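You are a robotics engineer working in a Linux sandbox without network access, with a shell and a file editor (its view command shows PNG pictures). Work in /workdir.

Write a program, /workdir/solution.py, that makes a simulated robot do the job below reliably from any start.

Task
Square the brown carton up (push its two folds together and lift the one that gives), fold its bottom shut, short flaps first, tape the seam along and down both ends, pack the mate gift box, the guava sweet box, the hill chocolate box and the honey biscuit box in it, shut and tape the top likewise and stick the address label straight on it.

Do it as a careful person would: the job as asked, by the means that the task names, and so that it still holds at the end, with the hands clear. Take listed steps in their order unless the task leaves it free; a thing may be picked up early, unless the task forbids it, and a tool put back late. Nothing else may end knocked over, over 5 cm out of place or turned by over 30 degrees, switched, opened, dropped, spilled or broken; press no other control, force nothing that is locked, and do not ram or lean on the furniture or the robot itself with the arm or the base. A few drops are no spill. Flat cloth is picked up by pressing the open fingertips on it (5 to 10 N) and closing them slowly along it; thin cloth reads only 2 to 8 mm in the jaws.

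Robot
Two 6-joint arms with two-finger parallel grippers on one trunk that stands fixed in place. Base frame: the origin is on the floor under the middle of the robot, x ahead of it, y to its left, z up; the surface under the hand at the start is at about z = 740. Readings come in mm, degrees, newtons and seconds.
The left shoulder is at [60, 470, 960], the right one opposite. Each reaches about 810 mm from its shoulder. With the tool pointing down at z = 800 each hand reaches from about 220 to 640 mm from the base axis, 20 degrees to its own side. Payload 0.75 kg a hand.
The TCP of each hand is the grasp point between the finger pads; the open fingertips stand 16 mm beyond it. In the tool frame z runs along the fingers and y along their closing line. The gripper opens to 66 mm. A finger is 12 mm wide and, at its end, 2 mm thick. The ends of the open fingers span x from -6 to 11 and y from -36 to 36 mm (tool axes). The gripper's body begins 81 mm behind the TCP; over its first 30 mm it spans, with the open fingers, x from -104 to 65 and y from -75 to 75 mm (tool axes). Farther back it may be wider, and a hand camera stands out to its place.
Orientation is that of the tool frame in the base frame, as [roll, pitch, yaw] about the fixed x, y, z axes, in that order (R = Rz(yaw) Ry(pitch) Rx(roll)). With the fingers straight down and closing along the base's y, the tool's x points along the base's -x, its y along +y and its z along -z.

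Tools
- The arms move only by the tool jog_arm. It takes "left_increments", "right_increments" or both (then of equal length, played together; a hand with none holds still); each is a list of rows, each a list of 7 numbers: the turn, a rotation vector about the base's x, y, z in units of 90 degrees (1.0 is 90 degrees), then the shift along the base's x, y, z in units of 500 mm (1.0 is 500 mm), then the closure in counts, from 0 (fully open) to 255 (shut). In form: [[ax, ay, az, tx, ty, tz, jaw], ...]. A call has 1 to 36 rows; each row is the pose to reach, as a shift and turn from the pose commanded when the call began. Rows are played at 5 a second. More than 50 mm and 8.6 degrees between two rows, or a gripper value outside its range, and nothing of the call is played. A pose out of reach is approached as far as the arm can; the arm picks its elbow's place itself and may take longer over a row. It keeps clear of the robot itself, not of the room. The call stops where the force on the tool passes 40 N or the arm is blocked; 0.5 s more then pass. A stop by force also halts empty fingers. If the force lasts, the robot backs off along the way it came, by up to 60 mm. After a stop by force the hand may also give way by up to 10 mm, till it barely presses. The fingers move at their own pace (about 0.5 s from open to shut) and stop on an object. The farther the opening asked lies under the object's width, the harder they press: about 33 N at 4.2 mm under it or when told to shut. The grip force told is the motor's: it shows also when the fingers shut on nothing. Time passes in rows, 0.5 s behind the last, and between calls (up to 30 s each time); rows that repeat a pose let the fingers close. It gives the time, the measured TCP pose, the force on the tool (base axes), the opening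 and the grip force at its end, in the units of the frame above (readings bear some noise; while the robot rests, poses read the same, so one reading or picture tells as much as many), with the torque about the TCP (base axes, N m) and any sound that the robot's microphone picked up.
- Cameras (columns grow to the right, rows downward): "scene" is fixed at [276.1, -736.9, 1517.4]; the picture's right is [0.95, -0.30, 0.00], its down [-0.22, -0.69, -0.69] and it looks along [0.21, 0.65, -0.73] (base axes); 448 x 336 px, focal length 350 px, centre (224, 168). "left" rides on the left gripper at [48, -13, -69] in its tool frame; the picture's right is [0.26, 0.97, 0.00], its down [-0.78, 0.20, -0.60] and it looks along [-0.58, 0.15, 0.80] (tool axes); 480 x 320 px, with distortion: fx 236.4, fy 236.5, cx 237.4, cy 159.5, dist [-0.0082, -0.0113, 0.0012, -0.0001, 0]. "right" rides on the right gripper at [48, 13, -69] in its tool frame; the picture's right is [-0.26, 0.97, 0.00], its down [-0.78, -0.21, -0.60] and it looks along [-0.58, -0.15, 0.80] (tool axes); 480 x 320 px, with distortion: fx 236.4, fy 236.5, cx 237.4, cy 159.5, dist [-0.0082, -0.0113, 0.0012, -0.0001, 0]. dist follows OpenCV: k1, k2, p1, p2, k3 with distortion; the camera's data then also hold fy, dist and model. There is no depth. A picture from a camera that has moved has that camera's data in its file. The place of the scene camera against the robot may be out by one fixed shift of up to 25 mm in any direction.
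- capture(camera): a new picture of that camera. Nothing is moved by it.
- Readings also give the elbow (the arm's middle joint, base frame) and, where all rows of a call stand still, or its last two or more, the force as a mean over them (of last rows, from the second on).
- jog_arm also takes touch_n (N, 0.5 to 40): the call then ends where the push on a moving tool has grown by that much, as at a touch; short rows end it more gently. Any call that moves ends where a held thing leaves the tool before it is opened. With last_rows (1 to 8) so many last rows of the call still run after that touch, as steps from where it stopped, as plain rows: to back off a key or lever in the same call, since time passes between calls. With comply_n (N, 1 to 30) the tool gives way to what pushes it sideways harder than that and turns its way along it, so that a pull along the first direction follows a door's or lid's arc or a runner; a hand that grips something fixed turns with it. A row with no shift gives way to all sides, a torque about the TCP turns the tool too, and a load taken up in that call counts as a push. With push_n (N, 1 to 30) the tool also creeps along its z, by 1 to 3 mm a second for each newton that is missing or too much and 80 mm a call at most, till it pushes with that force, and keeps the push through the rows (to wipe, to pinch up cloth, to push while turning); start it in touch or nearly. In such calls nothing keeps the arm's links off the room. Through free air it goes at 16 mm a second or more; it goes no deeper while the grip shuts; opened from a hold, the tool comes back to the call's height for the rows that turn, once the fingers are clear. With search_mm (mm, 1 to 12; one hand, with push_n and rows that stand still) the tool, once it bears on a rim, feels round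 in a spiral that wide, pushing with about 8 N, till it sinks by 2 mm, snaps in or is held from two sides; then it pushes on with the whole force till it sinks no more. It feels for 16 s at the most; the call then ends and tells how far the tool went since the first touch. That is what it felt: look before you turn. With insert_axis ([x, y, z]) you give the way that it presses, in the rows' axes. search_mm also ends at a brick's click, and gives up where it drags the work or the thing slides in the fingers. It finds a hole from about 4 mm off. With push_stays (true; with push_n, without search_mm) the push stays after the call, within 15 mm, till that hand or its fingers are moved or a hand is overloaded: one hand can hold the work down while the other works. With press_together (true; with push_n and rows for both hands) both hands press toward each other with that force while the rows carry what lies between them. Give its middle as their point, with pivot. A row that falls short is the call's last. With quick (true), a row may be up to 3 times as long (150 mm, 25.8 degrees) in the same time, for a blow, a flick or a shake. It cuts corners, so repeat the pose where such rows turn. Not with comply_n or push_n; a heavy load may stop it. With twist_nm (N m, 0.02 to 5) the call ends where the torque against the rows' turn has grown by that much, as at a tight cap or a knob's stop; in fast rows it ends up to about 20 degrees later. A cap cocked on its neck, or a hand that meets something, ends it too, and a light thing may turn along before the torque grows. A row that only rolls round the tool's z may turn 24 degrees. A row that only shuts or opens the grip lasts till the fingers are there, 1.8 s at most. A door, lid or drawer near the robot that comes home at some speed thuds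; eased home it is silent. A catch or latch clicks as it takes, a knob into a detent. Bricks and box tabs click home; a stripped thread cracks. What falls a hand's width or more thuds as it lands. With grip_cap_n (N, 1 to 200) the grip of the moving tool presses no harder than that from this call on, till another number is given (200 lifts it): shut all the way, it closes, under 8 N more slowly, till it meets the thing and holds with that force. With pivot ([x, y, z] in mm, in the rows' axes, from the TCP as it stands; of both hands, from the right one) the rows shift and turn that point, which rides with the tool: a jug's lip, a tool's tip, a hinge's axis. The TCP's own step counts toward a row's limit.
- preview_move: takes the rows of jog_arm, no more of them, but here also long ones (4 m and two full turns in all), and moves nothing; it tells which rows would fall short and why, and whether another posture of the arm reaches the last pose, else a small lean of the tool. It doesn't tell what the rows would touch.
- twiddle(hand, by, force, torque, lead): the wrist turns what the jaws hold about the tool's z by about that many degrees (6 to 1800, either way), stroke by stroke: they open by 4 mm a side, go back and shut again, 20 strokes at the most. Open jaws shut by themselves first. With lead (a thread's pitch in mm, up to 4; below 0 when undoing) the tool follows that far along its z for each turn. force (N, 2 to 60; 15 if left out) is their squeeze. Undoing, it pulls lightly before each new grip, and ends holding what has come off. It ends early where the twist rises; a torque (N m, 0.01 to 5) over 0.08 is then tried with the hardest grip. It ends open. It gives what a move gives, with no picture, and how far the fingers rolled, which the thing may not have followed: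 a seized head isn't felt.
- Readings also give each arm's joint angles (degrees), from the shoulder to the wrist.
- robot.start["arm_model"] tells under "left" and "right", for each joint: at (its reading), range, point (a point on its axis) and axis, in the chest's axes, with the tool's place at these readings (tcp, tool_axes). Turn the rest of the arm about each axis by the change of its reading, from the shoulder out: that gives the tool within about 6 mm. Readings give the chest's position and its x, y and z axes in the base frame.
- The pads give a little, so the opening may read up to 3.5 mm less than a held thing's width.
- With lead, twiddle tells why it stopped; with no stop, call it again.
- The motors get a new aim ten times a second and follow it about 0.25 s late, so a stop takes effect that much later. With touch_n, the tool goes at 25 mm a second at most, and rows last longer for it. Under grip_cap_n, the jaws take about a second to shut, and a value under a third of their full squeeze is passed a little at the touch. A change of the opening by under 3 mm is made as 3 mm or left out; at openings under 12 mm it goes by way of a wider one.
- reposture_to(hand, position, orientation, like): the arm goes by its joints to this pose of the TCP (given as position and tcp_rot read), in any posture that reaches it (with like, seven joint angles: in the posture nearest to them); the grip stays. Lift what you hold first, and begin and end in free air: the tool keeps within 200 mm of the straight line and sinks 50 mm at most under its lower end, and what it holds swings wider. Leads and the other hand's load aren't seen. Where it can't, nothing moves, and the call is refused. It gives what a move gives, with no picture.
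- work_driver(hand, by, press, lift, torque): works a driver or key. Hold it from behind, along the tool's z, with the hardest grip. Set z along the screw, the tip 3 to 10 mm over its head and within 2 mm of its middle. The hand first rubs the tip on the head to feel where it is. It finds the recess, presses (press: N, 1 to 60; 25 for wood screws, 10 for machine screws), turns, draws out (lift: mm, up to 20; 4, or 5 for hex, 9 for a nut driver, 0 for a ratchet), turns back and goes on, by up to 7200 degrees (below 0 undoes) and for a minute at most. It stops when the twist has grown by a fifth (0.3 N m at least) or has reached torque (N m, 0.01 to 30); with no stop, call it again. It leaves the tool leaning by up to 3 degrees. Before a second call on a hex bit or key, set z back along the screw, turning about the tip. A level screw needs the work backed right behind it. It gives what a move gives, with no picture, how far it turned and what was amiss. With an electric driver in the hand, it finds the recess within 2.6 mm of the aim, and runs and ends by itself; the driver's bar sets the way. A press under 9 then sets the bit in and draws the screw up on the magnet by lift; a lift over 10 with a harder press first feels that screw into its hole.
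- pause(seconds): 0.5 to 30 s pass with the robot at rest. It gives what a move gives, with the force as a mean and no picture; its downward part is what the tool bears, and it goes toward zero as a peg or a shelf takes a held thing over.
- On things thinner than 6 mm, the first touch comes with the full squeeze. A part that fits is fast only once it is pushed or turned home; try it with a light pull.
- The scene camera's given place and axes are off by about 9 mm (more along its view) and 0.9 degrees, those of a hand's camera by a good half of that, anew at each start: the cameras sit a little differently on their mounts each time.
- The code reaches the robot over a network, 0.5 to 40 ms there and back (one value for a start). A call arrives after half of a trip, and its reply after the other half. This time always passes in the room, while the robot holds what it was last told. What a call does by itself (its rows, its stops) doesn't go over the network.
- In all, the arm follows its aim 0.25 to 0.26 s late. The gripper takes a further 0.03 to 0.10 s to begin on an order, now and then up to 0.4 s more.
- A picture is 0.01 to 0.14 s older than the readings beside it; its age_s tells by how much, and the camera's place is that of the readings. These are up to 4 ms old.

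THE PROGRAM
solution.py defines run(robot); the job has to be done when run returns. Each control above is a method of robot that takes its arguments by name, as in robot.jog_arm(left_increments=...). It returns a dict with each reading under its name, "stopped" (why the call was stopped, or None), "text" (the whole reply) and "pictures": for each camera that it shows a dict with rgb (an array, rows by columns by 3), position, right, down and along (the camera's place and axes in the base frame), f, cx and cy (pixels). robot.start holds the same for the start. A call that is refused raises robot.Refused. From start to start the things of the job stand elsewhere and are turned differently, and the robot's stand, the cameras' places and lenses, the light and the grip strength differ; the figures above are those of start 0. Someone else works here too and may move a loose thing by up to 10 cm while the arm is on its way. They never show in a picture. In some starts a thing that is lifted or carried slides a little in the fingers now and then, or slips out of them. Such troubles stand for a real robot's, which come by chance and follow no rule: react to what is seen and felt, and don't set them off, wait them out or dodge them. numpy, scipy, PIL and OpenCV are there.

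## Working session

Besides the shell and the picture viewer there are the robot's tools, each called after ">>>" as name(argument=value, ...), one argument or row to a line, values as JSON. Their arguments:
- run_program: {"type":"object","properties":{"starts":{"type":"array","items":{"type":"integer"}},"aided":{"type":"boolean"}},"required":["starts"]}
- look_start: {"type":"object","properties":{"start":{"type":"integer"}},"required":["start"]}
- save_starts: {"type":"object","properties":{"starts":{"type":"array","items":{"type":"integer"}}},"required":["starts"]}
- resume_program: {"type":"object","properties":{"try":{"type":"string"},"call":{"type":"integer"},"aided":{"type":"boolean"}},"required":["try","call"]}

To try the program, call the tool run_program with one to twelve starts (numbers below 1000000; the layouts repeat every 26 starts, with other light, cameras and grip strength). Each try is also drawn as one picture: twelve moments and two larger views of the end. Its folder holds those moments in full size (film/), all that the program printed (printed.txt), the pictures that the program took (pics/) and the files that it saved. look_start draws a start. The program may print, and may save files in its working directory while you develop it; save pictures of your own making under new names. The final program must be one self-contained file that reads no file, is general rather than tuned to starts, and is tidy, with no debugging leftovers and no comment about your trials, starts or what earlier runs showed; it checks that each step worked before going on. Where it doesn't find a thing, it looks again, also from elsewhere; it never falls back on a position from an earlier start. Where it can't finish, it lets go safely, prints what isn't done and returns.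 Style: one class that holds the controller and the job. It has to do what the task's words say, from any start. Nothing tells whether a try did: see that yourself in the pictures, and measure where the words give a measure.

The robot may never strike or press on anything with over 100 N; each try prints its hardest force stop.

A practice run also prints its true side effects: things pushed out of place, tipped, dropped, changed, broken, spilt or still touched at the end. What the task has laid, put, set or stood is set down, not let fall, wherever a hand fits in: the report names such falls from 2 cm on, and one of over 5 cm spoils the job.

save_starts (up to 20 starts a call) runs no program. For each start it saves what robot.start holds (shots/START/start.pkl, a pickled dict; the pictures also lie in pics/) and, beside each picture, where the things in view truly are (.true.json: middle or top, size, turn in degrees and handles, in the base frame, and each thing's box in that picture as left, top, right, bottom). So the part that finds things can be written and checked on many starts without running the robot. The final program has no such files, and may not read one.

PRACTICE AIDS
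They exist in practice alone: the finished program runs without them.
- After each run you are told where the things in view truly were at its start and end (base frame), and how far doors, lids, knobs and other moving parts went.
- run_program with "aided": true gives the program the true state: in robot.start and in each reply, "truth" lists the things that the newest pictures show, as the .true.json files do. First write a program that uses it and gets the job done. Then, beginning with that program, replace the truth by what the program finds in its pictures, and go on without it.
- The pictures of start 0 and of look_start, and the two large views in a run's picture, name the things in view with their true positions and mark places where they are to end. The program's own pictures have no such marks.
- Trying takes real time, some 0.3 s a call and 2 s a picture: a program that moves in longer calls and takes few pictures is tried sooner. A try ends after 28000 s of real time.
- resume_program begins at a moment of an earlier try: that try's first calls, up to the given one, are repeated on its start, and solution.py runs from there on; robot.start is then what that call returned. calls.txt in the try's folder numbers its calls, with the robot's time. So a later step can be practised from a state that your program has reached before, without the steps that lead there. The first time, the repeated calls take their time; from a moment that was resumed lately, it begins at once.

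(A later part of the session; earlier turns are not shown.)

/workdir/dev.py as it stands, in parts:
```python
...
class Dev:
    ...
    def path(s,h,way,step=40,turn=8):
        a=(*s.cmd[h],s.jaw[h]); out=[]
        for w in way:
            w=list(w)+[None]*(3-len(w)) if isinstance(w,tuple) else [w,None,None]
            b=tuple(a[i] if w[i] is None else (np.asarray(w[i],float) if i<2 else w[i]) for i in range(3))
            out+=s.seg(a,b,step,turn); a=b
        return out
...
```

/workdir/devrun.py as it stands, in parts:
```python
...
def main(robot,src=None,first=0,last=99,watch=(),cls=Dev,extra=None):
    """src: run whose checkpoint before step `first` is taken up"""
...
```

```bash
cd /workdir; cat src/e_open.py src/f_flaps.py src/z_tail.py; cat build.sh
```

```text
    # Opening the carton

    def overview(self):
        self.travel({h: [self.resting(h)] for h in HANDS})
        return [self.look(h) for h in HANDS]

    def find_card(self, views, shape, guess, strides, spread):
        """Fits a model of the carton; looks again from higher up if the views do not bear it out."""
        for rise in (0, 70, 120):
            if rise:
                self.travel({h: [shifted(self.resting(h), vec(-.3, -SIDE[h] * .5, 1) * rise)] for h in HANDS})
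                views = [self.look(h) for h in HANDS]
            start = self.cover(views, lambda v: shape(*v), guess, strides)
            values, _, agree = self.fit(views, lambda v: [('card', shape(*v))], start, spread, (10, 6, 4))
            if agree > .55:
                return values
        raise RuntimeError('the carton is not to be seen as it should be')

    def see_flat(self, views):
        self.flat = self.find_card(views, flat_shape, self.flat, (8, 8, 2), (30, 30, 10))

    def see_tube(self, views):
        self.tube = self.find_card(views, tube_shape, self.tube, (8, 8, 2, 4), (30, 30, 10, 20))
        corners = tube_shape(*self.tube).reshape(-1, 3)
        self.obstacles['carton'] = block((*corners.mean(0)[:2], TABLE), self.tube[2],
                                         (np.ptp(corners @ heading(self.tube[2])), 275, np.ptp(corners[:, 2])))

    def at_fold(self, hand, point, yaw, opening=OPEN, lean=35):
        """A hand that leans away from the flat carton, with its lower fingertip at a point."""
        out = heading(yaw) * SIDE[hand]
        return tips_at(point, leaning(-heading(yaw + 90), (out, lean)), opening, -SIDE[hand])

    def flat_cost(self, x, y, yaw):
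        """How ill a place of the flat carton suits the work on it."""
        fold, u, w = vec(x, y, TABLE + 5), heading(yaw), heading(yaw + 90)
        rim = np.array([fold + u * a + w * b + Z * z for a in range(0, 421, 30) for b in range(-138, 139, 46) for z in (0, 70)])
        blocks = self.blocks('table', 'carton', 'stand')
        hands = (LEFT, self.at_fold(LEFT, fold - 10 * u, yaw, 0, 30)), (RIGHT, self.at_fold(RIGHT, fold + 424 * u, yaw))
        gaps = [clearance(rim, blocks) - 14] + [clearance(self.body(h, pose), blocks) - 4 for h, pose in hands]
        return abs(x - 395) * .7 + max(0, -y) * .6 + abs(yaw + 90) * 2.5 - 5 * sum(min(0, gap) for gap in gaps)

    def place_flat(self):
        """Drags the flat carton to where both hands reach its folds."""
        for attempt in range(4):
            cost = self.flat_cost(*self.flat)
            spot = min(itertools.product(range(363, 430, 8), range(-50, 61, 10), [-90]), key=lambda s: self.flat_cost(*s))
            if cost < self.flat_cost(*spot) + 18 + 6 * attempt:
                return
            start, end = (tips_at(vec(x, y, TABLE + 9) + 205 * heading(yaw), leaning(-heading(yaw + 90)), OPEN)
                          for x, y, yaw in (self.flat, spot))
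            self.travel({LEFT: [self.resting(LEFT)], RIGHT: [shifted(start, 70 * Z)]})
            before = self.flat
            self.see_flat([self.look(h) for h in HANDS])
            if norm(self.flat - before) < 25:
                self.go(RIGHT, shifted(start, -17 * Z), step=20)
                self.go(RIGHT, shifted(end, -17 * Z + 7 * unit(end[0] - start[0])), step=16, swing=4, hold=1)
                self.go(RIGHT, shifted(self.pose(RIGHT), 50 * Z, OPEN))
                self.flat = vec(*spot)
                self.see_flat(self.overview())

    def pinch_folds(self):
        """Sets a fingertip of each hand against a fold. Returns the right one's place, or None if the carton has moved."""
        fold, yaw = vec(*self.flat[:2], TABLE), self.flat[2]
        u = heading(yaw)
        tips = {LEFT: fold - 10 * u, RIGHT: fold + 424 * u}
        self.travel({h: [self.at_fold(h, tips[h] + 75 * Z, yaw)] for h in HANDS})
        before = self.flat
        self.see_flat([self.look(h) for h in HANDS])
        if norm(self.flat - before) > 9:
            return None
        tips = {h: tip + vec(*(self.flat - before)[:2], 0) for h, tip in tips.items()}
        self.move({h: [self.at_fold(h, tips[h] + up * Z, yaw) for up in (22, -10)] for h in HANDS}, step=20, hold=1)
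        for hand, lift in (LEFT, 0), (RIGHT, 7):
            tips[hand][2] = self.tips(hand, -SIDE[hand])[2] + lift
        if max(tip[2] for tip in tips.values()) > TABLE + 20:
            raise RuntimeError('a fingertip does not get down to the table')
        self.move({h: [self.at_fold(h, tips[h], yaw)] for h in HANDS})
        self.settle([RIGHT], 1.5, 3)
        for push in (38, 10, 8, 8):
            self.go(RIGHT, shifted(self.goal[RIGHT], -push * u), step=10)
            if self.lag(RIGHT) @ -u > 15:
                return self.tips(RIGHT, -1)
        raise RuntimeError('the folds are not to be felt')

    def swing_wall(self, foot, *arc, **options):
        """Leads the right fingertip round the carton's right foot, through (angle, radius, push)."""
        u = heading(self.flat[2])
        self.go(RIGHT, *(self.at_fold(RIGHT, foot + radius * (u * cos(angle) + Z * sin(angle)) - push * u, self.flat[2])
                         for angle, radius, push in arc), **options)

    def overfold(self, foot):
        """Takes the walls well past upright, so that they spring back to nearly square."""
        self.swing_wall(foot, *((a, 157, 0) for a in (105, 115, 125, 135, 135)), step=15)
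        self.swing_wall(foot, *((a, 164, 0) for a in (122, 108, 95)), (90, 215, 0), (72, 270, 0), step=20)

    def square_up(self):
        """Pushes the two folds together and lifts the right one."""
        for _ in range(6):
            self.place_flat()
            fold = self.pinch_folds()
            if fold is None:
                continue
            u = heading(self.flat[2])
            foot = fold - 170 * u - 2 * Z
            self.swing_wall(foot, (1, 170, 20), (9, 170, 20), (14, 166, 15), (21, 166, 11), step=8)
            stop = self.tips(LEFT, 1) + 2 * u + 2 * Z
            self.go(LEFT, *(self.at_fold(LEFT, stop, self.flat[2], OPEN * k / 5, 30 + k) for k in range(4, -1, -1)))
            self.swing_wall(foot, *((a, 167, 8) for a in (32, 43, 54, 65, 76, 86)), step=16)
            self.go(LEFT, shifted(self.goal[LEFT], 60 * Z - 35 * u), shifted(self.goal[LEFT], 190 * Z - 150 * u), step=40)
            self.overfold(foot + 20 * u)
            self.tube = vec(*(self.flat[:2] + 45 * u[:2]), self.flat[2], 70)
            self.obstacles['carton'] = block((*(foot - 60 * u)[:2], TABLE), self.flat[2], (320, 275, 172))
            self.see_tube(self.overview())
            if self.tube[3] > 55:
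                return
            del self.obstacles['carton']
            if self.tube[3] > 12:
                break
            self.flat = self.tube[:3]
        raise RuntimeError('the carton does not open')

    def hanging(self, hinge, yaw, tip, opening=0):
        """The right hand on the long flap by which the opened carton is tipped upright."""
        axis, side, out = (turn(Z * yaw) @ turn(Y * tip)).T
        way = axis * cos(20) + side * sin(20)
        return hinge - 64 * axis - 10 * side, axes(way, np.cross(way, out)), opening

    def stand_up(self):
        """Takes the opened carton by its upper bottom flap and stands it bottom up."""
        for _ in range(3):
            x, y, yaw, angle = self.tube
            u, yaw = heading(yaw), yaw + 90
            wall = 2 * HALF_WIDTH * (u * cos(angle) + Z * sin(angle))
            hinge = vec(x, y, TABLE + 3) + HALF_LENGTH * u + wall - WALL / 2 * heading(yaw)
            self.travel({RIGHT: [backed(self.hanging(hinge + up * Z, yaw, 12, OPEN), 52) for up in (110, -12)]}, step=60)
            self.go(RIGHT, self.hanging(hinge - 6 * Z, yaw, 7, OPEN), step=20)
            self.go(RIGHT, self.hanging(hinge - 2 * Z, yaw, 4), hold=4)
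            if self.holds(RIGHT, 4, 2.2):
                break
            self.go(RIGHT, *(backed(self.hanging(hinge + up * Z, yaw, 12, OPEN), 52) for up in (-12, 110)))
            self.see_tube(self.overview())
        else:
            raise RuntimeError('the flap is not to be gripped')
        to_middle = HALF_WIDTH * vec(-sin(angle), cos(angle), 0)
        start, end = vec(440, -135, 990) + to_middle, vec(*WORK_SPOT[:2], 975)
        way = [self.hanging(vec(x, hinge[1] + (-135 - hinge[1]) * tip / 90, z), yaw * (1 - tip / 90), tip)
               for x, z, tip in ((hinge[0] - 5, 960, 10), (365, 1000, 35), (400, 1000, 65), (440, 990, 90))]
        for share in np.linspace(.125, 1, 8):
            yaw = (WORK_SPOT[2] - 180) * share
            way.append(self.hanging(start + (end - start) * share - turn(Z * yaw) @ to_middle, yaw, 90))
        self.go(RIGHT, *way, shifted(way[-1], -30 * Z), step=24, swing=7.5, hold=3)
        self.settle([RIGHT], tries=1)
        self.go(RIGHT, shifted(way[-1], -51 * Z), step=8, hold=1)
        self.grip([RIGHT], 40)
        self.go(RIGHT, backed(self.goal[RIGHT], 70))
        self.note_carton(TABLE + 2 * FLAP + WALL - 86, (*WORK_SPOT, angle - 90, 0, 0, 0, 0))
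        self.see_carton(self.overview())

    # The flaps

    def note_carton(self, rim, values):
        """`values` are those of carton_shape: place, shear and the flaps' angles."""
        self.carton = SimpleNamespace(rim=rim, place=vec(*values[:3]), shear=values[3], flaps=vec(*values[4:]))
        size = 2 * HALF_WIDTH + 6, 2 * HALF_LENGTH + 6 + 2 * HALF_WIDTH * abs(sin(values[3])), rim - TABLE + FLAP * cos(min(values[4:]))
        self.obstacles['carton'] = block((*values[:2], TABLE), values[2], size)

    def see_carton(self, views, play=8):
        c = self.carton
        self.note_carton(c.rim, self.find_card(views, lambda *v: carton_shape(c.rim, *v), (*c.place, c.shear, *c.flaps),
                                               (8, 8, 2, 0, 0, 0, 0, 0), (30, 30, 10, 8) + (play,) * 4))

    def frame(self, place=None):
        """The middle of the carton's rim, and its axes along and across."""
        x, y, yaw = self.carton.place if place is None else place
        return vec(x, y, self.carton.rim), heading(yaw + 90), heading(yaw)

    def on_flap(self, hinge, out, angle, radius, tool, opening):
        """The outer fingertip on a flap that is folded in by an angle."""
        point = hinge + radius * (Z * cos(angle) - out * sin(angle)) + 2 * (out * cos(angle) + Z * sin(angle))
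        return tips_at(point, tool, opening, np.sign(tool[:, 1] @ out))

    def on_short_flap(self, hand, angle, opening, place=None, shear=0, lean=10):
        """The left hand works the near short flap and the right hand the far one."""
        middle, along, across = self.frame(place)
        end, across = -SIDE[hand], turn(Z * shear) @ across
        out = end * np.cross(Z, across)
        tool = leaning(end * across, (end * across, lean), (out, min(angle / 2, 150 - angle, 45)))
        hinge = middle + end * HALF_LENGTH * along - 4 * Z - 12 * across
        return self.on_flap(hinge, out, angle, 66 - min(angle, 100) / 10, tool, opening)

    def fold_short_flaps(self, depth):
        """Squares the carton by its short flaps and folds them in; the right hand stays on the far one."""
        for _ in range(3):
            c = self.carton
            pinch = {h: next(p for p in (self.on_short_flap(h, 0, 4, None, c.shear, lean) for lean in range(10, 41, 3))
                             if leeway(h, backed(p, 45)) > 3) for h in HANDS}
            self.travel({h: [backed(pinch[h], 48, OPEN)] for h in HANDS})
            self.move({h: [shifted(pinch[h], 0, OPEN)] for h in HANDS}, step=20)
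            self.grip(HANDS, 0)
            if all(self.holds(h, 4, 2.2) for h in HANDS):
                break
            self.move({h: [shifted(pinch[h], 0, OPEN), backed(pinch[h], 48, OPEN)] for h in HANDS})
            self.see_carton(self.overview())
        else:
            raise RuntimeError('the short flaps are not to be gripped')
        self.move({h: [shifted(self.on_short_flap(h, 0, 4, c.place + (WORK_SPOT - c.place) * k, c.shear + (2 - c.shear) * k), 0, 0)
                       for k in (.25, .5, .75, 1)] for h in HANDS}, step=15, swing=4, hold=1)
        self.note_carton(c.rim, (*WORK_SPOT, 0, 0, 0, 0, 0))
        wipe = (8, 12), (16, 18), (24, 24), (34, 30), (46, 36), (60, 40), (75, 36), (90, 32), *((a, 30) for a in np.arange(depth, 95, -12)[::-1])
        if not self.follow({h: [self.on_short_flap(h, *w) for w in wipe] for h in HANDS}):
            raise RuntimeError('the short flaps do not fold')
        self.drop_lead(LEFT)
        self.move({LEFT: [shifted(self.on_short_flap(LEFT, 80, 30), up * Z) for up in (0, 40, 90)],
                   RIGHT: [self.on_short_flap(RIGHT, 97, opening) for opening in (20, 10, 0)]})

    def at_corner(self, roll, opening, up=0, beyond=0, inward=0):
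        """The left jaws round the near end of the back flap, the inner finger on the short flap below it."""
        middle, along, across = self.frame()
        rolled = turn(np.cross(across, Z) * roll)
        tool = rolled @ turn(np.cross(along, across) * 12) @ leaning(-Z, (along, 50))
        point = (middle + (HALF_LENGTH + beyond) * along + (HALF_WIDTH - 3 - inward) * across
                 + (up - 2 + (18 - beyond / 2) * sin(roll)) * Z)
        return point - tool @ vec(16.4, -np.sign(tool[:, 1] @ rolled @ across) * opening / 2, FINGERTIP - 32), tool, opening

    def on_front_flap(self, angle):
        middle, along, across = self.frame()
        tool = leaning(-across, (-across, 28), (-along, 8))
        off = Z * sin(angle) - across * cos(angle)
        hinge = middle - 30 * along - HALF_WIDTH * across
        return tips_at(hinge + 62 * (Z * cos(angle) + across * sin(angle)) + (2 + 6 * abs(off @ tool[:, 0])) * off, tool, 30)

    def on_back_flap(self, angle):
        middle, along, across = self.frame()
        tool = leaning(-along, (along, 38), (across, 25 * min(1, (90 - angle) / 50)))
        return self.on_flap(middle + 52 * along + HALF_WIDTH * across, across, angle, 60, tool, OPEN)

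    def fold_long_flaps(self):
        """Traps the short flaps under the long ones; the left hand stays astride the seam."""
        self.travel({LEFT: [self.at_corner(10, OPEN, 100, 60, 25)]})
        self.go(LEFT, *(self.at_corner(10, *a) for a in ((OPEN, 50, 15, 25), (OPEN, 35, 0, 25), (50, -8, 0, 18))), step=18)
        for roll, opening in (20, 20), (42, 16), (64, 14):
            self.go(LEFT, self.at_corner(roll, opening, -8, 0, 3), step=15, swing=5)
        self.drop_lead(RIGHT)
        self.go(RIGHT, backed(self.goal[RIGHT], 45), shifted(backed(self.goal[RIGHT], 60), 45 * Z))
        self.travel({RIGHT: [shifted(self.on_front_flap(-22), 70 * Z)]}, hold=0)
        self.go(RIGHT, self.on_front_flap(-18), self.on_front_flap(0))
        if not self.follow({RIGHT: [self.on_front_flap(a) for a in (18, 36, 54, 72, 88)]}, gain=.5):
            raise RuntimeError('the front flap does not fold')
        self.go(LEFT, *(self.at_corner(*a) for a in ((50, 30, 0, 0, 8), (42, 44, 12, 50, 14), (30, 44, 70, 80))), step=22)
        self.travel({LEFT: [backed(self.on_back_flap(15), 60)]}, hold=0)
        self.go(LEFT, self.on_back_flap(15), self.on_back_flap(32), step=22)
        if not self.follow({LEFT: [self.on_back_flap(a) for a in (48, 64, 78, 90)]}, gain=.5):
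            raise RuntimeError('the back flap does not fold')
        self.drop_lead(*HANDS)
        self.go(LEFT, shifted(self.on_back_flap(90), -18 * Z))
        self.go(RIGHT, shifted(self.goal[RIGHT], 70 * Z))
        self.note_carton(self.carton.rim, (*self.carton.place, 0, 90, 90, 90, 90))

    # The whole job

    def steps(self):
        return [('find the things', self.survey), ('make room', self.make_room), ('place', self.place_flat),
                ('square the carton up', self.square_up), ('stand it up', self.stand_up),
                ('fold the short bottom flaps', lambda: self.fold_short_flaps(102)), ('fold the long bottom flaps', self.fold_long_flaps)]

    def run(self):
        for name, step in self.steps():
            step()


def run(robot):
    CartonJob(robot).run()
cd /workdir; cat src/[a-z]_*.py > job.py
```

```bash
cd /workdir; sh build.sh; cat > solution.py <<'E'
import sys; sys.path.insert(0,'/workdir')
from devrun import *
def run(robot): main(robot,last=4,watch=(r'swing_wall',r'square_up:\d+$',r'stand_up:\d+$'))
E
cat lg.py; cat vw.py; cat mock.py; ls runs | tail -8
```

```text
import sys,glob,re
# lg.py RUN[_START] [first call] [last call]
a=sys.argv[1].split('_'); f=glob.glob('/workdir/runs/%03d_start%s/log.txt'%(int(a[0]),a[1] if len(a)>1 else '*'))[0]
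lo=int(sys.argv[2]) if len(sys.argv)>2 else 0; hi=int(sys.argv[3]) if len(sys.argv)>3 else 10**9; n=0
Q=len(sys.argv)>4
for l in open(f):
    m=re.match(r'#(\d+)',l)
    if m: n=int(m.group(1))
    if not lo<=n<=hi: continue
    l=l.rstrip()
    if not Q: l=re.sub(r' q \[[^\]]*\]','',l)
    l=re.sub(r'(-?\d+)\.\d?(?=[ \],])',lambda m:str(round(float(m.group(0)))),l); l=re.sub(r' +',' ',l).replace('[ ','[').replace(' ]',']')
    l=re.sub(r'\S*>(\w+:\d+>\w+:\d+)',r'\1',l); l=re.sub(r'>(travel|look|follow|settle):\d+',r'>\1',l); l=re.sub(r' back wall \[[^\]]*\]','',l); l=l.replace('rows ','r').replace(' tips','').replace(',','')
    if ' look ' in l: l=l.split('>look')[0]
    print(l[:250])
import sys,cv2,numpy as np,glob
# usage: vw.py run cols scale name1 name2 ...   (names ending with ~ are turned by 180)
def main(run,cols,scale,names,out='view/a.png'):
    import os
    if os.path.exists(out): os.remove(out)
    R=glob.glob('/workdir/runs/%03d_%s'%(int(run.split('_')[0]),'start'+run.split('_')[1] if '_' in run else '*'))[0]+'/'
    fs=[]
    for n in names:
        fl=n.endswith('~'); n=n.rstrip('~')
        fs+=[(f,fl) for f in sorted(glob.glob(R+n+'.png'))]
    ims=[]
    for f,fl in fs:
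        i=cv2.imread(f)
        if fl: i=np.ascontiguousarray(i[::-1,::-1])
        i=cv2.resize(i,None,fx=scale,fy=scale,interpolation=cv2.INTER_CUBIC if scale>1 else cv2.INTER_AREA)
        cv2.putText(i,f.split('/')[-1][:-4],(3,14),cv2.FONT_HERSHEY_SIMPLEX,0.5,(0,255,255),1); ims.append(i)
    h=max(i.shape[0] for i in ims); w=max(i.shape[1] for i in ims)
    M=np.zeros(((len(ims)+cols-1)//cols*h,cols*w,3),np.uint8)
    for k,i in enumerate(ims):
        r,c=divmod(k,cols); M[r*h:r*h+i.shape[0],c*w:c*w+i.shape[1]]=i
    cv2.imwrite(out,M)
if __name__=='__main__': main(sys.argv[1],int(sys.argv[2]),float(sys.argv[3]),sys.argv[4:])
"""kinematic dry run of job.py: python3 mock.py START..."""
import sys,pickle,json,traceback,time
sys.path.insert(0,'/workdir')
from job import *
import job
np.set_printoptions(precision=0,suppress=True,linewidth=200)
def where(): return '>'.join('%s:%d'%(f.name,f.lineno) for f in traceback.extract_stack() if f.filename.endswith('job.py') and f.name not in('go','move','grip','send','run','<lambda>','<genexpr>'))[-70:]
def truth(s):
    T={}
    for k in (s,):
        for c in ['scene','left','right']:
            for t in json.load(open(f'/workdir/shots/{k}/pics/000_{c}.true.json'))['things']: T[t['name']]=t
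    return T
from scipy.spatial import cKDTree
def _box(x,y,d): return np.array(list(itertools.product(*[np.linspace(a,b,2+int((b-a)/9)) for a,b in (x,y,d)])))
_fix=np.vstack([_box((-22,22),(-75,75),(97,121)),_box((-120,-22),(-25,25),(111,156)),_box((45,70),(-30,30),(80,125)),_box((-30,30),(-30,30),(121,240))])
def dense(pose):
    F=[(x*(6+.325*d),sd*(pose[2]/2+y*(2+.46*d)),d) for d in range(0,80,8) for x in (-1,0,1) for y in (0,1) for sd in (-1,1)]
    return (np.vstack([F,_fix])*(1,1,-1)+Z*16)@pose[1].T+pose[0]
def hands(a,b): return cKDTree(dense(a)).query(dense(b))[0].min()
class Rob:
    class Refused(Exception): pass
    def __init__(s,n):
        s.start=pickle.load(open(f'/workdir/shots/{n}/start.pkl','rb')); s.r={k:v for k,v in s.start.items() if k!='pictures'}; s.t=0; s.calls=0; s.pics=0; s.j=None; s.seen=set()
        s.cmd={h:(vec(*s.r[h+'_position'])+Z*8,np.diag([-1.,1,-1]),66) for h in HANDS}
    def warn(s,kind,*a):
        w=where()
        if (w,kind) not in s.seen: s.seen.add((w,kind)); print('  ',w,kind,*a)
    def put(s,h,pose,q):
        p=nudged(h,pose,q,sag(q)); s.cmd[h]=pose
        s.r[h+'_position']=p[0]; s.r[h+'_tcp_rot']=Rotation.from_matrix(p[1]).as_euler('xyz',degrees=True); s.r[h+'_grip_width']=pose[2]; s.r[h+'_joint angles']=np.insert(q,2,0)
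    def out(s): s.calls+=1; return dict(s.r,stopped=None,text='heard: snap',time_s=s.t)
    def jog_arm(s,**kw):
        c0=dict(s.cmd); hs=[h for h in HANDS if h+'_increments' in kw]; n=len(kw[hs[0]+'_increments']); worst={}
        for k in range(n):
            for h in hs:
                w=np.array(kw[h+'_increments'][k]); pose=(c0[h][0]+w[3:6]*500,turn(w[:3]*90)@c0[h][1],66*(1-w[6]/255)); f=3 if kw.get('quick') else 1
                assert steps(s.cmd[h],pose,50*f,8.6*f)<=1,'row too long'
                q0=np.delete(s.r[h+'_joint angles'],2); fl=min((False,True),key=lambda f:np.abs(inverse(h,pose,f)-q0).sum()); q=inverse(h,pose,fl)
                def note(kind,v,*a):
                    if v<0 and v<worst.get(kind,(0,))[0]: worst[kind]=(round(v),)+a
                note(h+' reach',leeway(h,pose,fl)-1.5,pose[0],q); note(h+' jump',60-np.abs(q-q0).max(),q0,q)
                s.put(h,pose,q); P=s.j.body(h,pose)
                for name,b in s.j.obstacles.items():
                    if name=='table': note(h+' table',clearance(P[8:],[b])+6,pose[0])
                    elif 'take_box' in where() and 'box' in name: pass
                    elif name!='carton' or kw.get('quick'): note(h+' '+name,clearance(P,[b])+(0 if name!='carton' else 6),pose[0])
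            if norm(s.cmd[LEFT][0]-s.cmd[RIGHT][0])<400: note('hands',hands(s.cmd[LEFT],s.cmd[RIGHT])-20)
        for k,v in worst.items(): s.warn(k,*v)
        s.t+=n*.2+.5; return s.out()
    def reposture_to(s,hand,position,orientation,like):
        pose=(vec(*position),Rotation.from_euler('xyz',orientation,degrees=True).as_matrix(),s.cmd[hand][2]); q=np.delete(like,2)
        if leeway(hand,pose,q[4]<0)<2: s.warn('repost reach',q)
        s.put(hand,pose,q); s.t+=4; return s.out()
    def pause(s,seconds): s.t+=seconds; return s.out()
class Dry(CartonJob):
    def look(self,hand): self.robot.pics+=1; return SimpleNamespace(hand=hand)
    def holds(self,*a): return True
    def lag(self,hand): return -heading(self.flat[2])*20 if 'pinch_folds' in where() and 'settle' not in where() else np.zeros(3)
    def tips(self,hand,side=0):
        p=super().tips(hand,side)
        if 'pinch_folds' in where(): p[2]=max(p[2],TABLE); p=p+heading(self.flat[2])*18*(hand==RIGHT and p[2]>744)
        return p
    def cover(self,views,shape,guess,strides): return vec(*guess)
    def fit(self,views,model,guess,spread,*a,**k): return vec(*guess),np.zeros(len(guess)),1
    def seek_box(self,name,views,*a): return self.boxes.get(name)
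    def seek_gun(self,*a): return True
    def seek_label(self,*a): return True
    def study(self,views):
        T=self.T
        if 'brown carton' in T: c=T['brown carton']; self.flat=vec(*(vec(*c['centre'])-122*heading(c['yaw']))[:2],c['yaw'])
        else: c=T['brown carton back wall']; self.flat=vec(*(vec(*c['centre'])-292*heading(-90))[:2],-90)
        for n,(col,size) in BOXES.items():
            t=T.get(n,dict(centre=(400,290,0),yaw=0)); self.note_box(n,SimpleNamespace(foot=vec(*t['centre'][:2],TABLE),yaw=t['yaw'],size=size))
        t=T.get('label feeder',dict(centre=(self.flat[0]+230,self.flat[1]+110,0),yaw=-90)); yaw=t['yaw']+90; self.label=vec(*(vec(*t['centre'])-26*heading(yaw))[:2],yaw)
        self.note_label()
        t=T.get('red tape gun',dict(centre=(460,self.flat[1]-540,0),yaw=15)); self.gun=vec(*t['centre'][:2],t['yaw']); self.obstacles['gun']=block((*self.gun[:2],TABLE),self.gun[2],(307,125,58))
        x,y=self.cells[...,0],self.cells[...,1]; self.tabletop=(x>215)&(x<760)&(y<480); self.floor=self.tabletop&((self.cells-vec(*self.flat[:2],TABLE))@heading(self.flat[2])<0)
if __name__=='__main__':
  for n in map(int,sys.argv[1:]):
    r=Rob(n); j=Dry(r); r.j=j; j.T=truth(n); print('start',n); out=[]
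    try:
        for name,step in j.steps():
            t,c=r.t,time.process_time(); step(); name=='make room' and print('   ',[(*b.foot[:2].astype(int).tolist(),int(b.yaw),j.well_placed(k,b)) for k,b in j.boxes.items()]); name=='place' and print('    flat',j.flat,round(j.flat_cost(*j.flat))); out.append('%s %.0f+%.0f'%(name.split()[0]+name.split()[-1][:3],r.t-t,time.process_time()-c))
    except Exception as e: print('  FAILED',name,repr(e),where() or traceback.format_exc()[-400:] if not isinstance(e,RuntimeError) else '')
    print('   t %.0f calls %d pics %d'%(r.t,r.calls,r.pics),'; '.join(out))
067_start13
068_start13
069_start13
070_start11
071_start0
072_start0
072_start4
073_start0
```

>>> run_program(
  starts=[0],
  aided=true,
)

```text
start 0: the program ran to its end; ended at 119 s after 121 calls; force stops 1, the hardest at 46 N; side effects: none; picture: runs/074_start0/film.png
truly, at the start (base frame, mm): brown carton middle [420.0, -165.0, 742.0], turned -90.0 degrees; mate gift box middle [330.0, 25.0, 760.0], turned 0.0 degrees; brown carton inside top [375.0, -165.0, 828.0], turned -90.0 degrees; guava sweet box middle [326.0, 167.0, 757.0], turned 131.0 degrees; hill chocolate box middle [481.0, 93.0, 753.0], turned -162.0 degrees; honey biscuit box middle [497.0, 194.0, 760.0], turned -89.0 degrees; address label middle [590.0, 80.0, 815.0], turned -90.0 degrees; brown carton left bottom flap middle [330.0, -130.0, 749.0], turned to 0.0 degrees (shut 90.0, open 0.0); brown carton front bottom flap middle [326.0, -165.0, 742.0], turned to 0.0 degrees (shut 90.0, open 0.0); brown carton left wall middle [420.0, -130.0, 749.0], turned to 2.0 degrees (shut 90.0, open 0.0); label feeder middle [616.0, 80.0, 777.0], turned -90.0 degrees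; brown carton back bottom flap middle [326.0, -335.0, 752.0], turned to 0.0 degrees (shut 90.0, open 0.0); brown carton left top flap middle [510.0, -130.0, 749.0], turned to 0.0 degrees (shut 90.0, open 0.0); brown carton front top flap middle [514.0, -165.0, 742.0], turned to 0.0 degrees (shut 90.0, open 0.0); brown carton back wall middle [420.0, -335.0, 752.0], turned to 178.0 degrees (shut 90.0, open 0.0); brown carton right bottom flap middle [330.0, -370.0, 745.0], turned to -0.0 degrees (shut 90.0, open 0.0)
truly, at the end (base frame, mm): brown carton middle [376.0, -45.0, 742.0], turned -83.0 degrees; mate gift box middle [621.0, 207.0, 760.0], turned -180.0 degrees; brown carton inside top [332.0, -50.0, 828.0], turned -83.0 degrees; guava sweet box middle [402.0, 133.0, 757.0], turned 132.0 degrees; hill chocolate box middle [376.0, 255.0, 753.0], turned -60.0 degrees; honey biscuit box middle [497.0, 194.0, 760.0], turned -89.0 degrees; address label middle [590.0, 80.0, 815.0], turned -90.0 degrees
truly, parts that move: brown carton left bottom flap turns from 90 (shut) to 0 (open) degrees: 0 at the start, 0 to 0 on the way, 0 at the end; brown carton front bottom flap turns from 90 (shut) to 0 (open) degrees: 0 at the start, 0 to 0 on the way, 0 at the end; brown carton left wall turns from 90 (shut) to 0 (open) degrees: 2 at the start, 2 to 81.5 on the way, 18.2 at the end; brown carton back bottom flap turns from 90 (shut) to 0 (open) degrees: 0 at the start, 0 to 0.1 on the way, 0.1 at the end; brown carton left top flap turns from 90 (shut) to 0 (open) degrees: 0 at the start, 0 to 0 on the way, 0 at the end; brown carton front top flap turns from 90 (shut) to 0 (open) degrees: 0 at the start, 0 to 0.8 on the way, 0.8 at the end; brown carton back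 wall turns from 90 (shut) to 0 (open) degrees: 178 at the start, 98.5 to 178 on the way, 161.8 at the end; brown carton right bottom flap turns from 90 (shut) to 0 (open) degrees: -0 at the start, -0 to -0 on the way, -0 at the end
== step 0 find the things: call 0, sim 0, wall 0
== step 1 make room: call 12, sim 8, wall 37
== step 2 place: call 30, sim 37, wall 143
== step 3 square the carton up: call 57, sim 61, wall 241
FAILED at call 121 ,time.time()-t0)); steps[k][1]()
                                                                                                                        ~~~~~~~~~~~^^
  File "/workdir/job.py", line 1000, in square_up
    self.see_tube(self.overview())
    ~~~~~~~~~~~~~^^^^^^^^^^^^^^^^^
  File "/workdir/job.py", line 910, in see_tube
    self.tube = self.find_card(views, tube_shape, self.tube, (8, 8, 2, 4), (30, 30, 10, 20))
                ~~~~~~~~~~~~~~^^^^^^^^^^^^^^^^^^^^^^^^^^^^^^^^^^^^^^^^^^^^^^^^^^^^^^^^^^^^^^
  File "/workdir/job.py", line 904, in find_card
    raise RuntimeError('the carton is not to be seen as it should be')
RuntimeError: the carton is not to be seen as it should be
```

```bash
cd /workdir; python3 lg.py 74 26 121
```

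```text
#26 t30 park:868>take_box:829 r1 | l [333 28 760] lag [0 -1 2] F [-1 2 2] w 54.2
#27 t34 park:869>travel r18 | l [608 211 818] lag [1 0 3] F [-7 4 0] w 54.2
#28 t35 make_room:883><genexpr>:883>park:870 r4 | l [615 209 760] lag [0 1 0] F [-6 2 2] w 54.2
#29 t36 park:871>put_box:849 r1 | l [616 210 759] lag [0 0 1] F [-8 4 2] w 66.0
#30 t37 make_room:883><genexpr>:883>park:872 r3 | l [599 211 818] lag [0 -1 2] F [10 -6 -2] w 66.0
== step 2 place: call 30 sim 37 wall 143
#31 t39 place_flat:938>travel r7 | l [333 192 1115] lag [0 0 3] F [6 -4 4] w 66 | r [423 -248 818] lag [-2 -1 1] F [2 1 2] w 66.0
 T front [420 -165 742] -90 0 bbf 0 btf 0 bw 178 fbf 0 ftf 0 lbf 0 ltf 0 lw 2 rw 2
#32 look left place_flat:940
#33 look right place_flat:940
 fit see_flat:907>find_card:901 [421 -44 -90] -> [420 -43 -89] sd [1 1 0] agree 0.88
#34 t41 place_flat:942 r5 | r [424 -247 756] lag [-6 -3 -9] F [2 1 1] w 66 ['stopped in row 5 (right hand): the force on the tool passed its limit at 46 N (the readings are from after the stop); the commanded pose is now the me']
 T front [422 -164 742] -90 0 bbf 0 btf 0 bw 178 fbf 0 ftf 0 lbf 0 ltf 0 lw 2 rw 2
#35 t43 place_flat:943 r5 | r [416 -206 756] lag [-24 7 -24] F [-2 -11 25] w 66.0
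 T front [397 -125 742] -81 0 bbf 0 btf 0 bw 178 fbf 0 ftf 0 lbf 0 ltf 0 lw 2 rw 2
#36 t44 place_flat:944 r3 | r [420 -204 813] lag [-4 -2 -6] F [1 1 -4] w 66.0
 T front [395 -124 742] -81 0 bbf 0 btf 0 bw 178 fbf 0 ftf 0 lbf 0 ltf 0 lw 2 rw 2
#37 t46 overview:891>travel r6 | l [332 192 1115] lag [1 0 3] F [-2 1 -1] w 66 | r [341 -337 1117] lag [-7 -1 -6] F [0 2 -3] w 66.0
 T front [395 -124 742] -81 0 bbf 0 btf 0 bw 178 fbf 0 rbf -0 rw 2
#38 look left overview:892
#39 look right overview:892
 fit see_flat:907>find_card:901 [379 -8 -82] -> [377 -4 -80] sd [1 1 0] agree 0.94
#40 t48 place_flat:938>travel r6 | l [332 192 1115] lag [1 0 2] F [-1 0 -1] w 66 | r [416 -204 825] lag [-5 -2 -6] F [1 0 3] w 66.0
 T front [395 -124 742] -81 0 bbf 0 btf 0 bw 178 fbf 0 ftf 0 lbf 0 ltf 0 lw 2 rw 2
#41 look left place_flat:940
#42 look right place_flat:940
 fit see_flat:907>find_card:901 [369 -4 -80] -> [376 -3 -80] sd [1 1 0] agree 0.91
#43 t50 place_flat:942 r5 | r [417 -204 756] lag [-6 -2 -24] F [-13 -10 32] w 66.0
 T front [396 -124 742] -81 0 bbf 0 btf 0 bw 178 fbf 0 ftf 0 lbf 0 ltf 0 lw 2 rw 2
#44 t51 place_flat:943 r4 | r [412 -202 758] lag [-23 -2 -26] F [9 1 12] w 66.0
 T front [389 -121 742] -83 0 bbf 0 btf 0 bw 178 fbf 0 ftf 0 lbf 0 ltf 0 lw 2 rw 2
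#45 t52 place_flat:944 r3 | r [415 -200 813] lag [-3 -2 -6] F [0 1 -3] w 66.0
 T front [386 -121 742] -83 0 bbf 0 btf 0 bw 178 fbf 0 ftf 0 lbf 0 ltf 0 lw 2 rw 2
#46 t54 overview:891>travel r6 | l [332 192 1115] lag [1 0 2] F [-1 1 -2] w 66 | r [338 -336 1118] lag [-4 -2 -6] F [0 1 -4] w 66.0
 T front [386 -121 742] -83 0 bbf 0 btf 0 bw 178 fbf 0 rbf -0 rw 2
#47 look left overview:892
#48 look right overview:892
 fit see_flat:907>find_card:901 [379 0 -86] -> [371 0 -82] sd [1 1 0] agree 0.93
#49 t56 place_flat:938>travel r6 | l [332 192 1115] lag [0 0 2] F [0 0 0] w 66 | r [403 -201 826] lag [-4 -1 -7] F [-1 -1 2] w 66.0
 T front [386 -121 742] -83 0 bbf 0 btf 0 bw 178 fbf 0 ftf 0 lbf 0 ltf 0 lw 2 rw 2
#50 look left place_flat:940
#51 look right place_flat:940
 fit see_flat:907>find_card:901 [371 0 -82] -> [371 2 -82] sd [1 1 0] agree 0.91
#52 t57 place_flat:942 r5 | r [404 -201 756] lag [-4 -2 -24] F [-10 -8 32] w 66.0
 T front [386 -121 742] -83 0 bbf 0 btf 0 bw 178 fbf 0 ftf 0 lbf 0 ltf 0 lw 2 rw 2
#53 t58 place_flat:943 r3 | r [408 -202 757] lag [-18 -6 -25] F [6 2 14] w 66.0
 T front [386 -121 742] -83 0 bbf 0 btf 0 bw 178 fbf 0 ftf 0 lbf 0 ltf 0 lw 2 rw 2
#54 t60 place_flat:944 r3 | r [411 -200 814] lag [-4 -2 -7] F [0 0 -4] w 66.0
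 T front [384 -122 742] -83 0 bbf 0 btf 0 bw 178 fbf 0 ftf 0 lbf 0 ltf 0 lw 2 rw 2
#55 t61 overview:891>travel r6 | l [332 192 1115] lag [0 0 2] F [-1 1 -1] w 66 | r [341 -334 1118] lag [-6 -4 -6] F [-1 0 -4] w 66.0
 T front [384 -122 742] -83 0 bbf 0 btf 0 bw 178 fbf 0 rbf -0 rw 2
#56 look left overview:892
#57 look right overview:892
 fit see_flat:907>find_card:901 [371 0 -84] -> [370 0 -83] sd [1 1 0] agree 0.94
== step 3 square the carton up: call 57 sim 61 wall 241
#58 t64 place_flat:938>travel r6 | l [332 192 1115] lag [0 0 2] F [0 1 0] w 66 | r [401 -199 826] lag [-4 -4 -8] F [0 0 2] w 66.0
 T front [384 -122 742] -83 0 bbf 0 btf 0 bw 178 fbf 0 ftf 0 lbf 0 ltf 0 lw 2 rw 2
#59 look left place_flat:940
#60 look right place_flat:940
 fit see_flat:907>find_card:901 [362 0 -83] -> [370 1 -82] sd [1 1 0] agree 0.90
#61 t65 square_up:986>place_flat:942 r5 | r [401 -200 756] lag [-4 -4 -24] F [-8 -7 34] w 66.0
 T front [385 -122 742] -83 0 bbf 0 btf 0 bw 178 fbf 0 ftf 0 lbf 0 ltf 0 lw 2 rw 2
#62 t66 square_up:986>place_flat:943 r3 | r [405 -200 757] lag [-13 -9 -25] F [2 2 14] w 65.9
 T front [385 -122 742] -83 0 bbf 0 btf 0 bw 178 fbf 0 ftf 0 lbf 0 ltf 0 lw 2 rw 2
#63 t68 square_up:986>place_flat:944 r3 | r [408 -198 813] lag [-3 -2 -6] F [0 0 -3] w 66.0
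 T front [384 -123 742] -83 0 bbf 0 btf 0 bw 178 fbf 0 ftf 0 lbf 0 ltf 0 lw 2 rw 2
#64 t69 overview:891>travel r6 | l [332 192 1115] lag [0 0 2] F [0 0 0] w 66 | r [341 -334 1117] lag [-7 -3 -5] F [0 1 -2] w 66.0
 T front [384 -123 742] -83 0 bbf 0 btf 0 bw 178 fbf 0 rbf -0 rw 2
#65 look left overview:892
#66 look right overview:892
 fit see_flat:907>find_card:901 [371 0 -84] -> [370 -1 -83] sd [1 1 0] agree 0.94
#67 t71 place_flat:938>travel r6 | l [332 192 1115] lag [0 0 2] F [0 0 0] w 66 | r [400 -202 825] lag [-4 -2 -6] F [0 -1 2] w 66.0
 T front [384 -123 742] -83 0 bbf 0 btf 0 bw 178 fbf 0 ftf 0 lbf 0 ltf 0 lw 2 rw 2
#68 look left place_flat:940
#69 look right place_flat:940
 fit see_flat:907>find_card:901 [370 -1 -83] -> [369 0 -83] sd [1 1 0] agree 0.91
#70 t73 square_up:986>place_flat:942 r5 | r [400 -202 756] lag [-5 -2 -24] F [-10 -8 33] w 66.0
 T front [384 -123 742] -83 0 bbf 0 btf 0 bw 178 fbf 0 ftf 0 lbf 0 ltf 0 lw 2 rw 2
#71 t74 square_up:986>place_flat:943 r3 | r [404 -203 757] lag [-13 -7 -25] F [3 1 14] w 66.0
 T front [384 -123 742] -83 0 bbf 0 btf 0 bw 178 fbf 0 ftf 0 lbf 0 ltf 0 lw 2 rw 2
#72 t75 square_up:986>place_flat:944 r3 | r [409 -200 813] lag [-4 -2 -6] F [0 0 -4] w 66.0
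 T front [384 -123 742] -83 0 bbf 0 btf 0 bw 178 fbf 0 ftf 0 lbf 0 ltf 0 lw 2 rw 2
#73 t77 overview:891>travel r6 | l [332 192 1115] lag [0 0 2] F [0 2 0] w 66 | r [340 -336 1117] lag [-6 -2 -6] F [0 1 -2] w 66.0
 T front [384 -123 742] -83 0 bbf 0 btf 0 bw 178 fbf 0 rbf -0 rw 2
#74 look left overview:892
#75 look right overview:892
 fit see_flat:907>find_card:901 [371 0 -84] -> [370 -1 -83] sd [1 1 0] agree 0.94
#76 t79 place_flat:938>travel r6 | l [332 192 1115] lag [0 0 2] F [0 0 0] w 66 | r [398 -201 825] lag [-3 -3 -6] F [0 0 2] w 66.0
 T front [384 -123 742] -83 0 bbf 0 btf 0 bw 178 fbf 0 ftf 0 lbf 0 ltf 0 lw 2 rw 2
#77 look left place_flat:940
#78 look right place_flat:940
 fit see_flat:907>find_card:901 [362 -1 -83] -> [370 0 -83] sd [1 1 0] agree 0.90
#79 t81 square_up:986>place_flat:942 r5 | r [399 -200 756] lag [-3 -4 -24] F [-9 -5 32] w 66.0
 T front [384 -123 742] -83 0 bbf 0 btf 0 bw 178 fbf 0 ftf 0 lbf 0 ltf 0 lw 2 rw 2
#80 t82 square_up:986>place_flat:943 r3 | r [403 -201 757] lag [-11 -9 -25] F [2 1 15] w 65.9
 T front [384 -123 742] -83 0 bbf 0 btf 0 bw 178 fbf 0 ftf 0 lbf 0 ltf 0 lw 2 rw 2
#81 t83 square_up:986>place_flat:944 r3 | r [408 -198 813] lag [-5 -3 -6] F [0 0 -3] w 66.0
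 T front [384 -123 742] -83 0 bbf 0 btf 0 bw 178 fbf 0 ftf 0 lbf 0 ltf 0 lw 2 rw 2
#82 t85 overview:891>travel r6 | l [332 192 1115] lag [0 0 2] F [0 0 0] w 66 | r [340 -338 1116] lag [-6 0 -4] F [1 1 -3] w 66.0
 T front [384 -123 742] -83 0 bbf 0 btf 0 bw 178 fbf 0 rbf -0 rw 2
#83 look left overview:892
#84 look right overview:892
 fit see_flat:907>find_card:901 [371 0 -84] -> [370 -2 -83] sd [1 1 0] agree 0.92
#85 t87 place_flat:938>travel r6 | l [332 192 1115] lag [0 0 2] F [-1 0 0] w 66 | r [398 -201 826] lag [-3 -4 -7] F [1 1 2] w 66.0
 T front [384 -123 742] -83 0 bbf 0 btf 0 bw 178 fbf 0 ftf 0 lbf 0 ltf 0 lw 2 rw 2
#86 look left place_flat:940
#87 look right place_flat:940
 fit see_flat:907>find_card:901 [362 -2 -83] -> [370 0 -83] sd [1 1 0] agree 0.91
#88 t88 square_up:986>place_flat:942 r5 | r [399 -201 756] lag [-3 -4 -24] F [-10 -8 34] w 66.0
 T front [384 -123 742] -83 0 bbf 0 btf 0 bw 178 fbf 0 ftf 0 lbf 0 ltf 0 lw 2 rw 2
#89 t90 square_up:986>place_flat:943 r3 | r [403 -202 757] lag [-14 -3 -25] F [1 -3 18] w 66.0
 T front [384 -123 742] -83 0 bbf 0 btf 0 bw 178 fbf 0 ftf 0 lbf 0 ltf 0 lw 2 rw 2
#90 t91 square_up:986>place_flat:944 r3 | r [407 -199 813] lag [-4 -3 -6] F [0 1 -4] w 66.0
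 T front [384 -123 742] -83 0 bbf 0 btf 0 bw 178 fbf 0 ftf 0 lbf 0 ltf 0 lw 2 rw 2
#91 t92 overview:891>travel r6 | l [332 192 1115] lag [0 0 2] F [0 1 0] w 66 | r [339 -337 1117] lag [-5 -1 -5] F [2 0 -3] w 66.0
 T front [384 -123 742] -83 0 bbf 0 btf 0 bw 178 fbf 0 rbf -0 rw 2
#92 look left overview:892
#93 look right overview:892
 fit see_flat:907>find_card:901 [371 0 -84] -> [370 -1 -83] sd [1 1 0] agree 0.94
#94 t95 pinch_folds:953>travel r7 | l [373 -17 829] lag [-1 -1 5] F [0 0 2] w 66 | r [422 -392 841] lag [-3 -2 -7] F [1 1 2] w 66.0
 T front [384 -123 742] -83 0 btf 0 bw 178 fbf 0 ftf 0 lbf 0 ltf 0 lw 2 rbf -0 rw 2
#95 look left pinch_folds:955
#96 look right pinch_folds:955
 fit see_flat:907>find_card:901 [370 -1 -83] -> [372 -2 -83] sd [1 0 0] agree 0.80
#97 t96 square_up:987>pinch_folds:959 r6 | l [378 -21 761] lag [-4 2 -12] F [-13 19 25] w 66 | r [425 -394 762] lag [-4 -1 -13] F [-10 -1 19] w 64.5
 T front [384 -123 742] -83 0 btf 0 bw 178 ftf 0 lbf 0 ltf 0 lw 2 rbf -0 rtf -0 rw 2
#98 t97 square_up:987>pinch_folds:964 r1 | l [378 -21 762] lag [-3 2 0] F [5 -5 -1] w 66 | r [426 -395 774] lag [-4 -1 -6] F [6 0 -4] w 66.0
 T front [384 -123 742] -83 0 btf 0 bw 178 ftf 0 lbf 0 ltf 0 lw 2 rbf -0 rtf -0 rw 2
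#99 t98 pinch_folds:965>settle r1 | r [421 -396 770] lag [0 0 -1] F [0 -1 2] w 66.0
 T front [384 -123 742] -83 0 btf 0 bw 178 ftf 0 lbf 0 ltf 0 lw 2 rbf -0 rtf -0 rw 2
#100 t99 square_up:987>pinch_folds:967 r4 | r [421 -374 769] lag [-4 15 -1] F [6 -9 -4] w 66.0
 T front [383 -113 742] -83 0 btf 0 bw 178 ftf 0 lbf 0 ltf 0 lw 2 rbf -0 rtf -0 rw 2
#101 t102 square_up:992>swing_wall:975 r9 | r [425 -366 827] lag [-6 18 0] F [0 -9 -4] w 66.0
 P102 front [384 -110 759] -83 8 btf 0 bw 178 ftf 0 lbf 0 ltf 0 lw 2 rbf -0 rtf -0 rw 2
#103 t103 square_up:994 r5 | l [390 13 749] lag [-14 -5 -4] F [4 0 2] w 0.0
 P104 front [393 -108 759] -85 8 bbf 0 btf 0 bw 178 lbf 0 ltf 0 lw 2 rbf -0 rtf -0 rw 2
#105 t107 square_up:995>swing_wall:975 r16 | r [413 -230 933] lag [-11 21 1] F [-6 -14 2] w 66.0
 P106 front [393 -113 742] -85 0 bbf 0 btf 0 bw 98 ftf 0 lbf 0 ltf 0 lw 82 rbf -0 rtf -0 rw 82
#107 t109 square_up:996 r7 | l [362 157 929] lag [-4 0 6] F [5 -3 0] w 0.0
 P108 front [376 -45 742] -83 0 bbf 0 btf 0 bw 162 lbf 0 ltf 0 lw 18 rbf -0 rtf 0 rw 18
#109 t111 overfold:980>swing_wall:975 r9 | r [390 -114 879] lag [0 -1 -1] F [-5 -5 1] w 66.0
 P110 front [376 -45 742] -83 0 bbf 0 btf 0 bw 162 ftf 1 lbf 0 ltf 0 lw 18 rtf 0 rw 18
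#111 t114 overfold:981>swing_wall:975 r14 | r [414 -308 1024] lag [-1 0 0] F [0 0 -4] w 66.0
 P112 front [376 -45 742] -83 0 bbf 0 btf 0 bw 162 ftf 1 lbf 0 ltf 0 lw 18 rbf -0 rtf 0 rw 18
#113 t116 overview:891>travel r6 | l [335 192 1111] lag [-2 0 6] F [-1 -1 -3] w 66 | r [340 -336 1118] lag [-6 -2 -6] F [0 -1 -3] w 66.0
 T front [376 -45 742] -83 0 bbf 0 btf 0 bw 162 lbf 0 ltf 0 lw 18 rbf -0 rtf 0 rw 18
#114 look left overview:892
#115 look right overview:892
 fit see_tube:910>find_card:901 [338 -30 -91 66] -> [308 -69 -83 78] sd [2 7 0 2] agree 0.44
#116 t118 find_card:898>travel r3 | l [314 227 1183] lag [-2 0 4] F [-2 0 -4] w 66 | r [319 -371 1188] lag [-6 -2 -6] F [1 0 -3] w 66.0
 T front [376 -45 742] -83 0 bbf 0 bw 162 rbf -0
#117 look left find_card:899
#118 look right find_card:899
 fit see_tube:910>find_card:901 [346 -14 -95 62] -> [354 -16 -94 65] sd [4 6 1 2] agree 0.13
#119 t119 find_card:898>travel r2 | l [299 252 1233] lag [-2 0 4] F [-5 2 -8] w 66 | r [304 -397 1237] lag [-5 -1 -6] F [-4 0 -6] w 66.0
 T front [376 -45 742] -83 0
#120 look left find_card:899
#121 look right find_card:899
 fit see_tube:910>find_card:901 [346 -22 -95 66] -> [345 -54 -93 77] sd [3 3 1 1] agree 0.20
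FAILED at call 121 time.time()-t0)); steps[k][1]()
 ~~~~~~~~~~~^^
 File "/workdir/job.py" line 1000 in square_up
 self.see_tube(self.overview())
 ~~~~~~~~~~~~~^^^^^^^^^^^^^^^^^
 File "/workdir/job.py" line 910 in see_tube
 self.tube = self.find_card(views tube_shape self.tube (8 8 2 4) (30 30 10 20))
 ~~~~~~~~~~~~~~^^^^^^^^^^^^^^^^^^^^^^^^^^^^^^^^^^^^^^^^^^^^^^^^^^^^^^^^^^^^^^
 File "/workdir/job.py" line 904 in find_card
 raise RuntimeError('the carton is not to be seen as it should be')
RuntimeError: the carton is not to be seen as it should be
```

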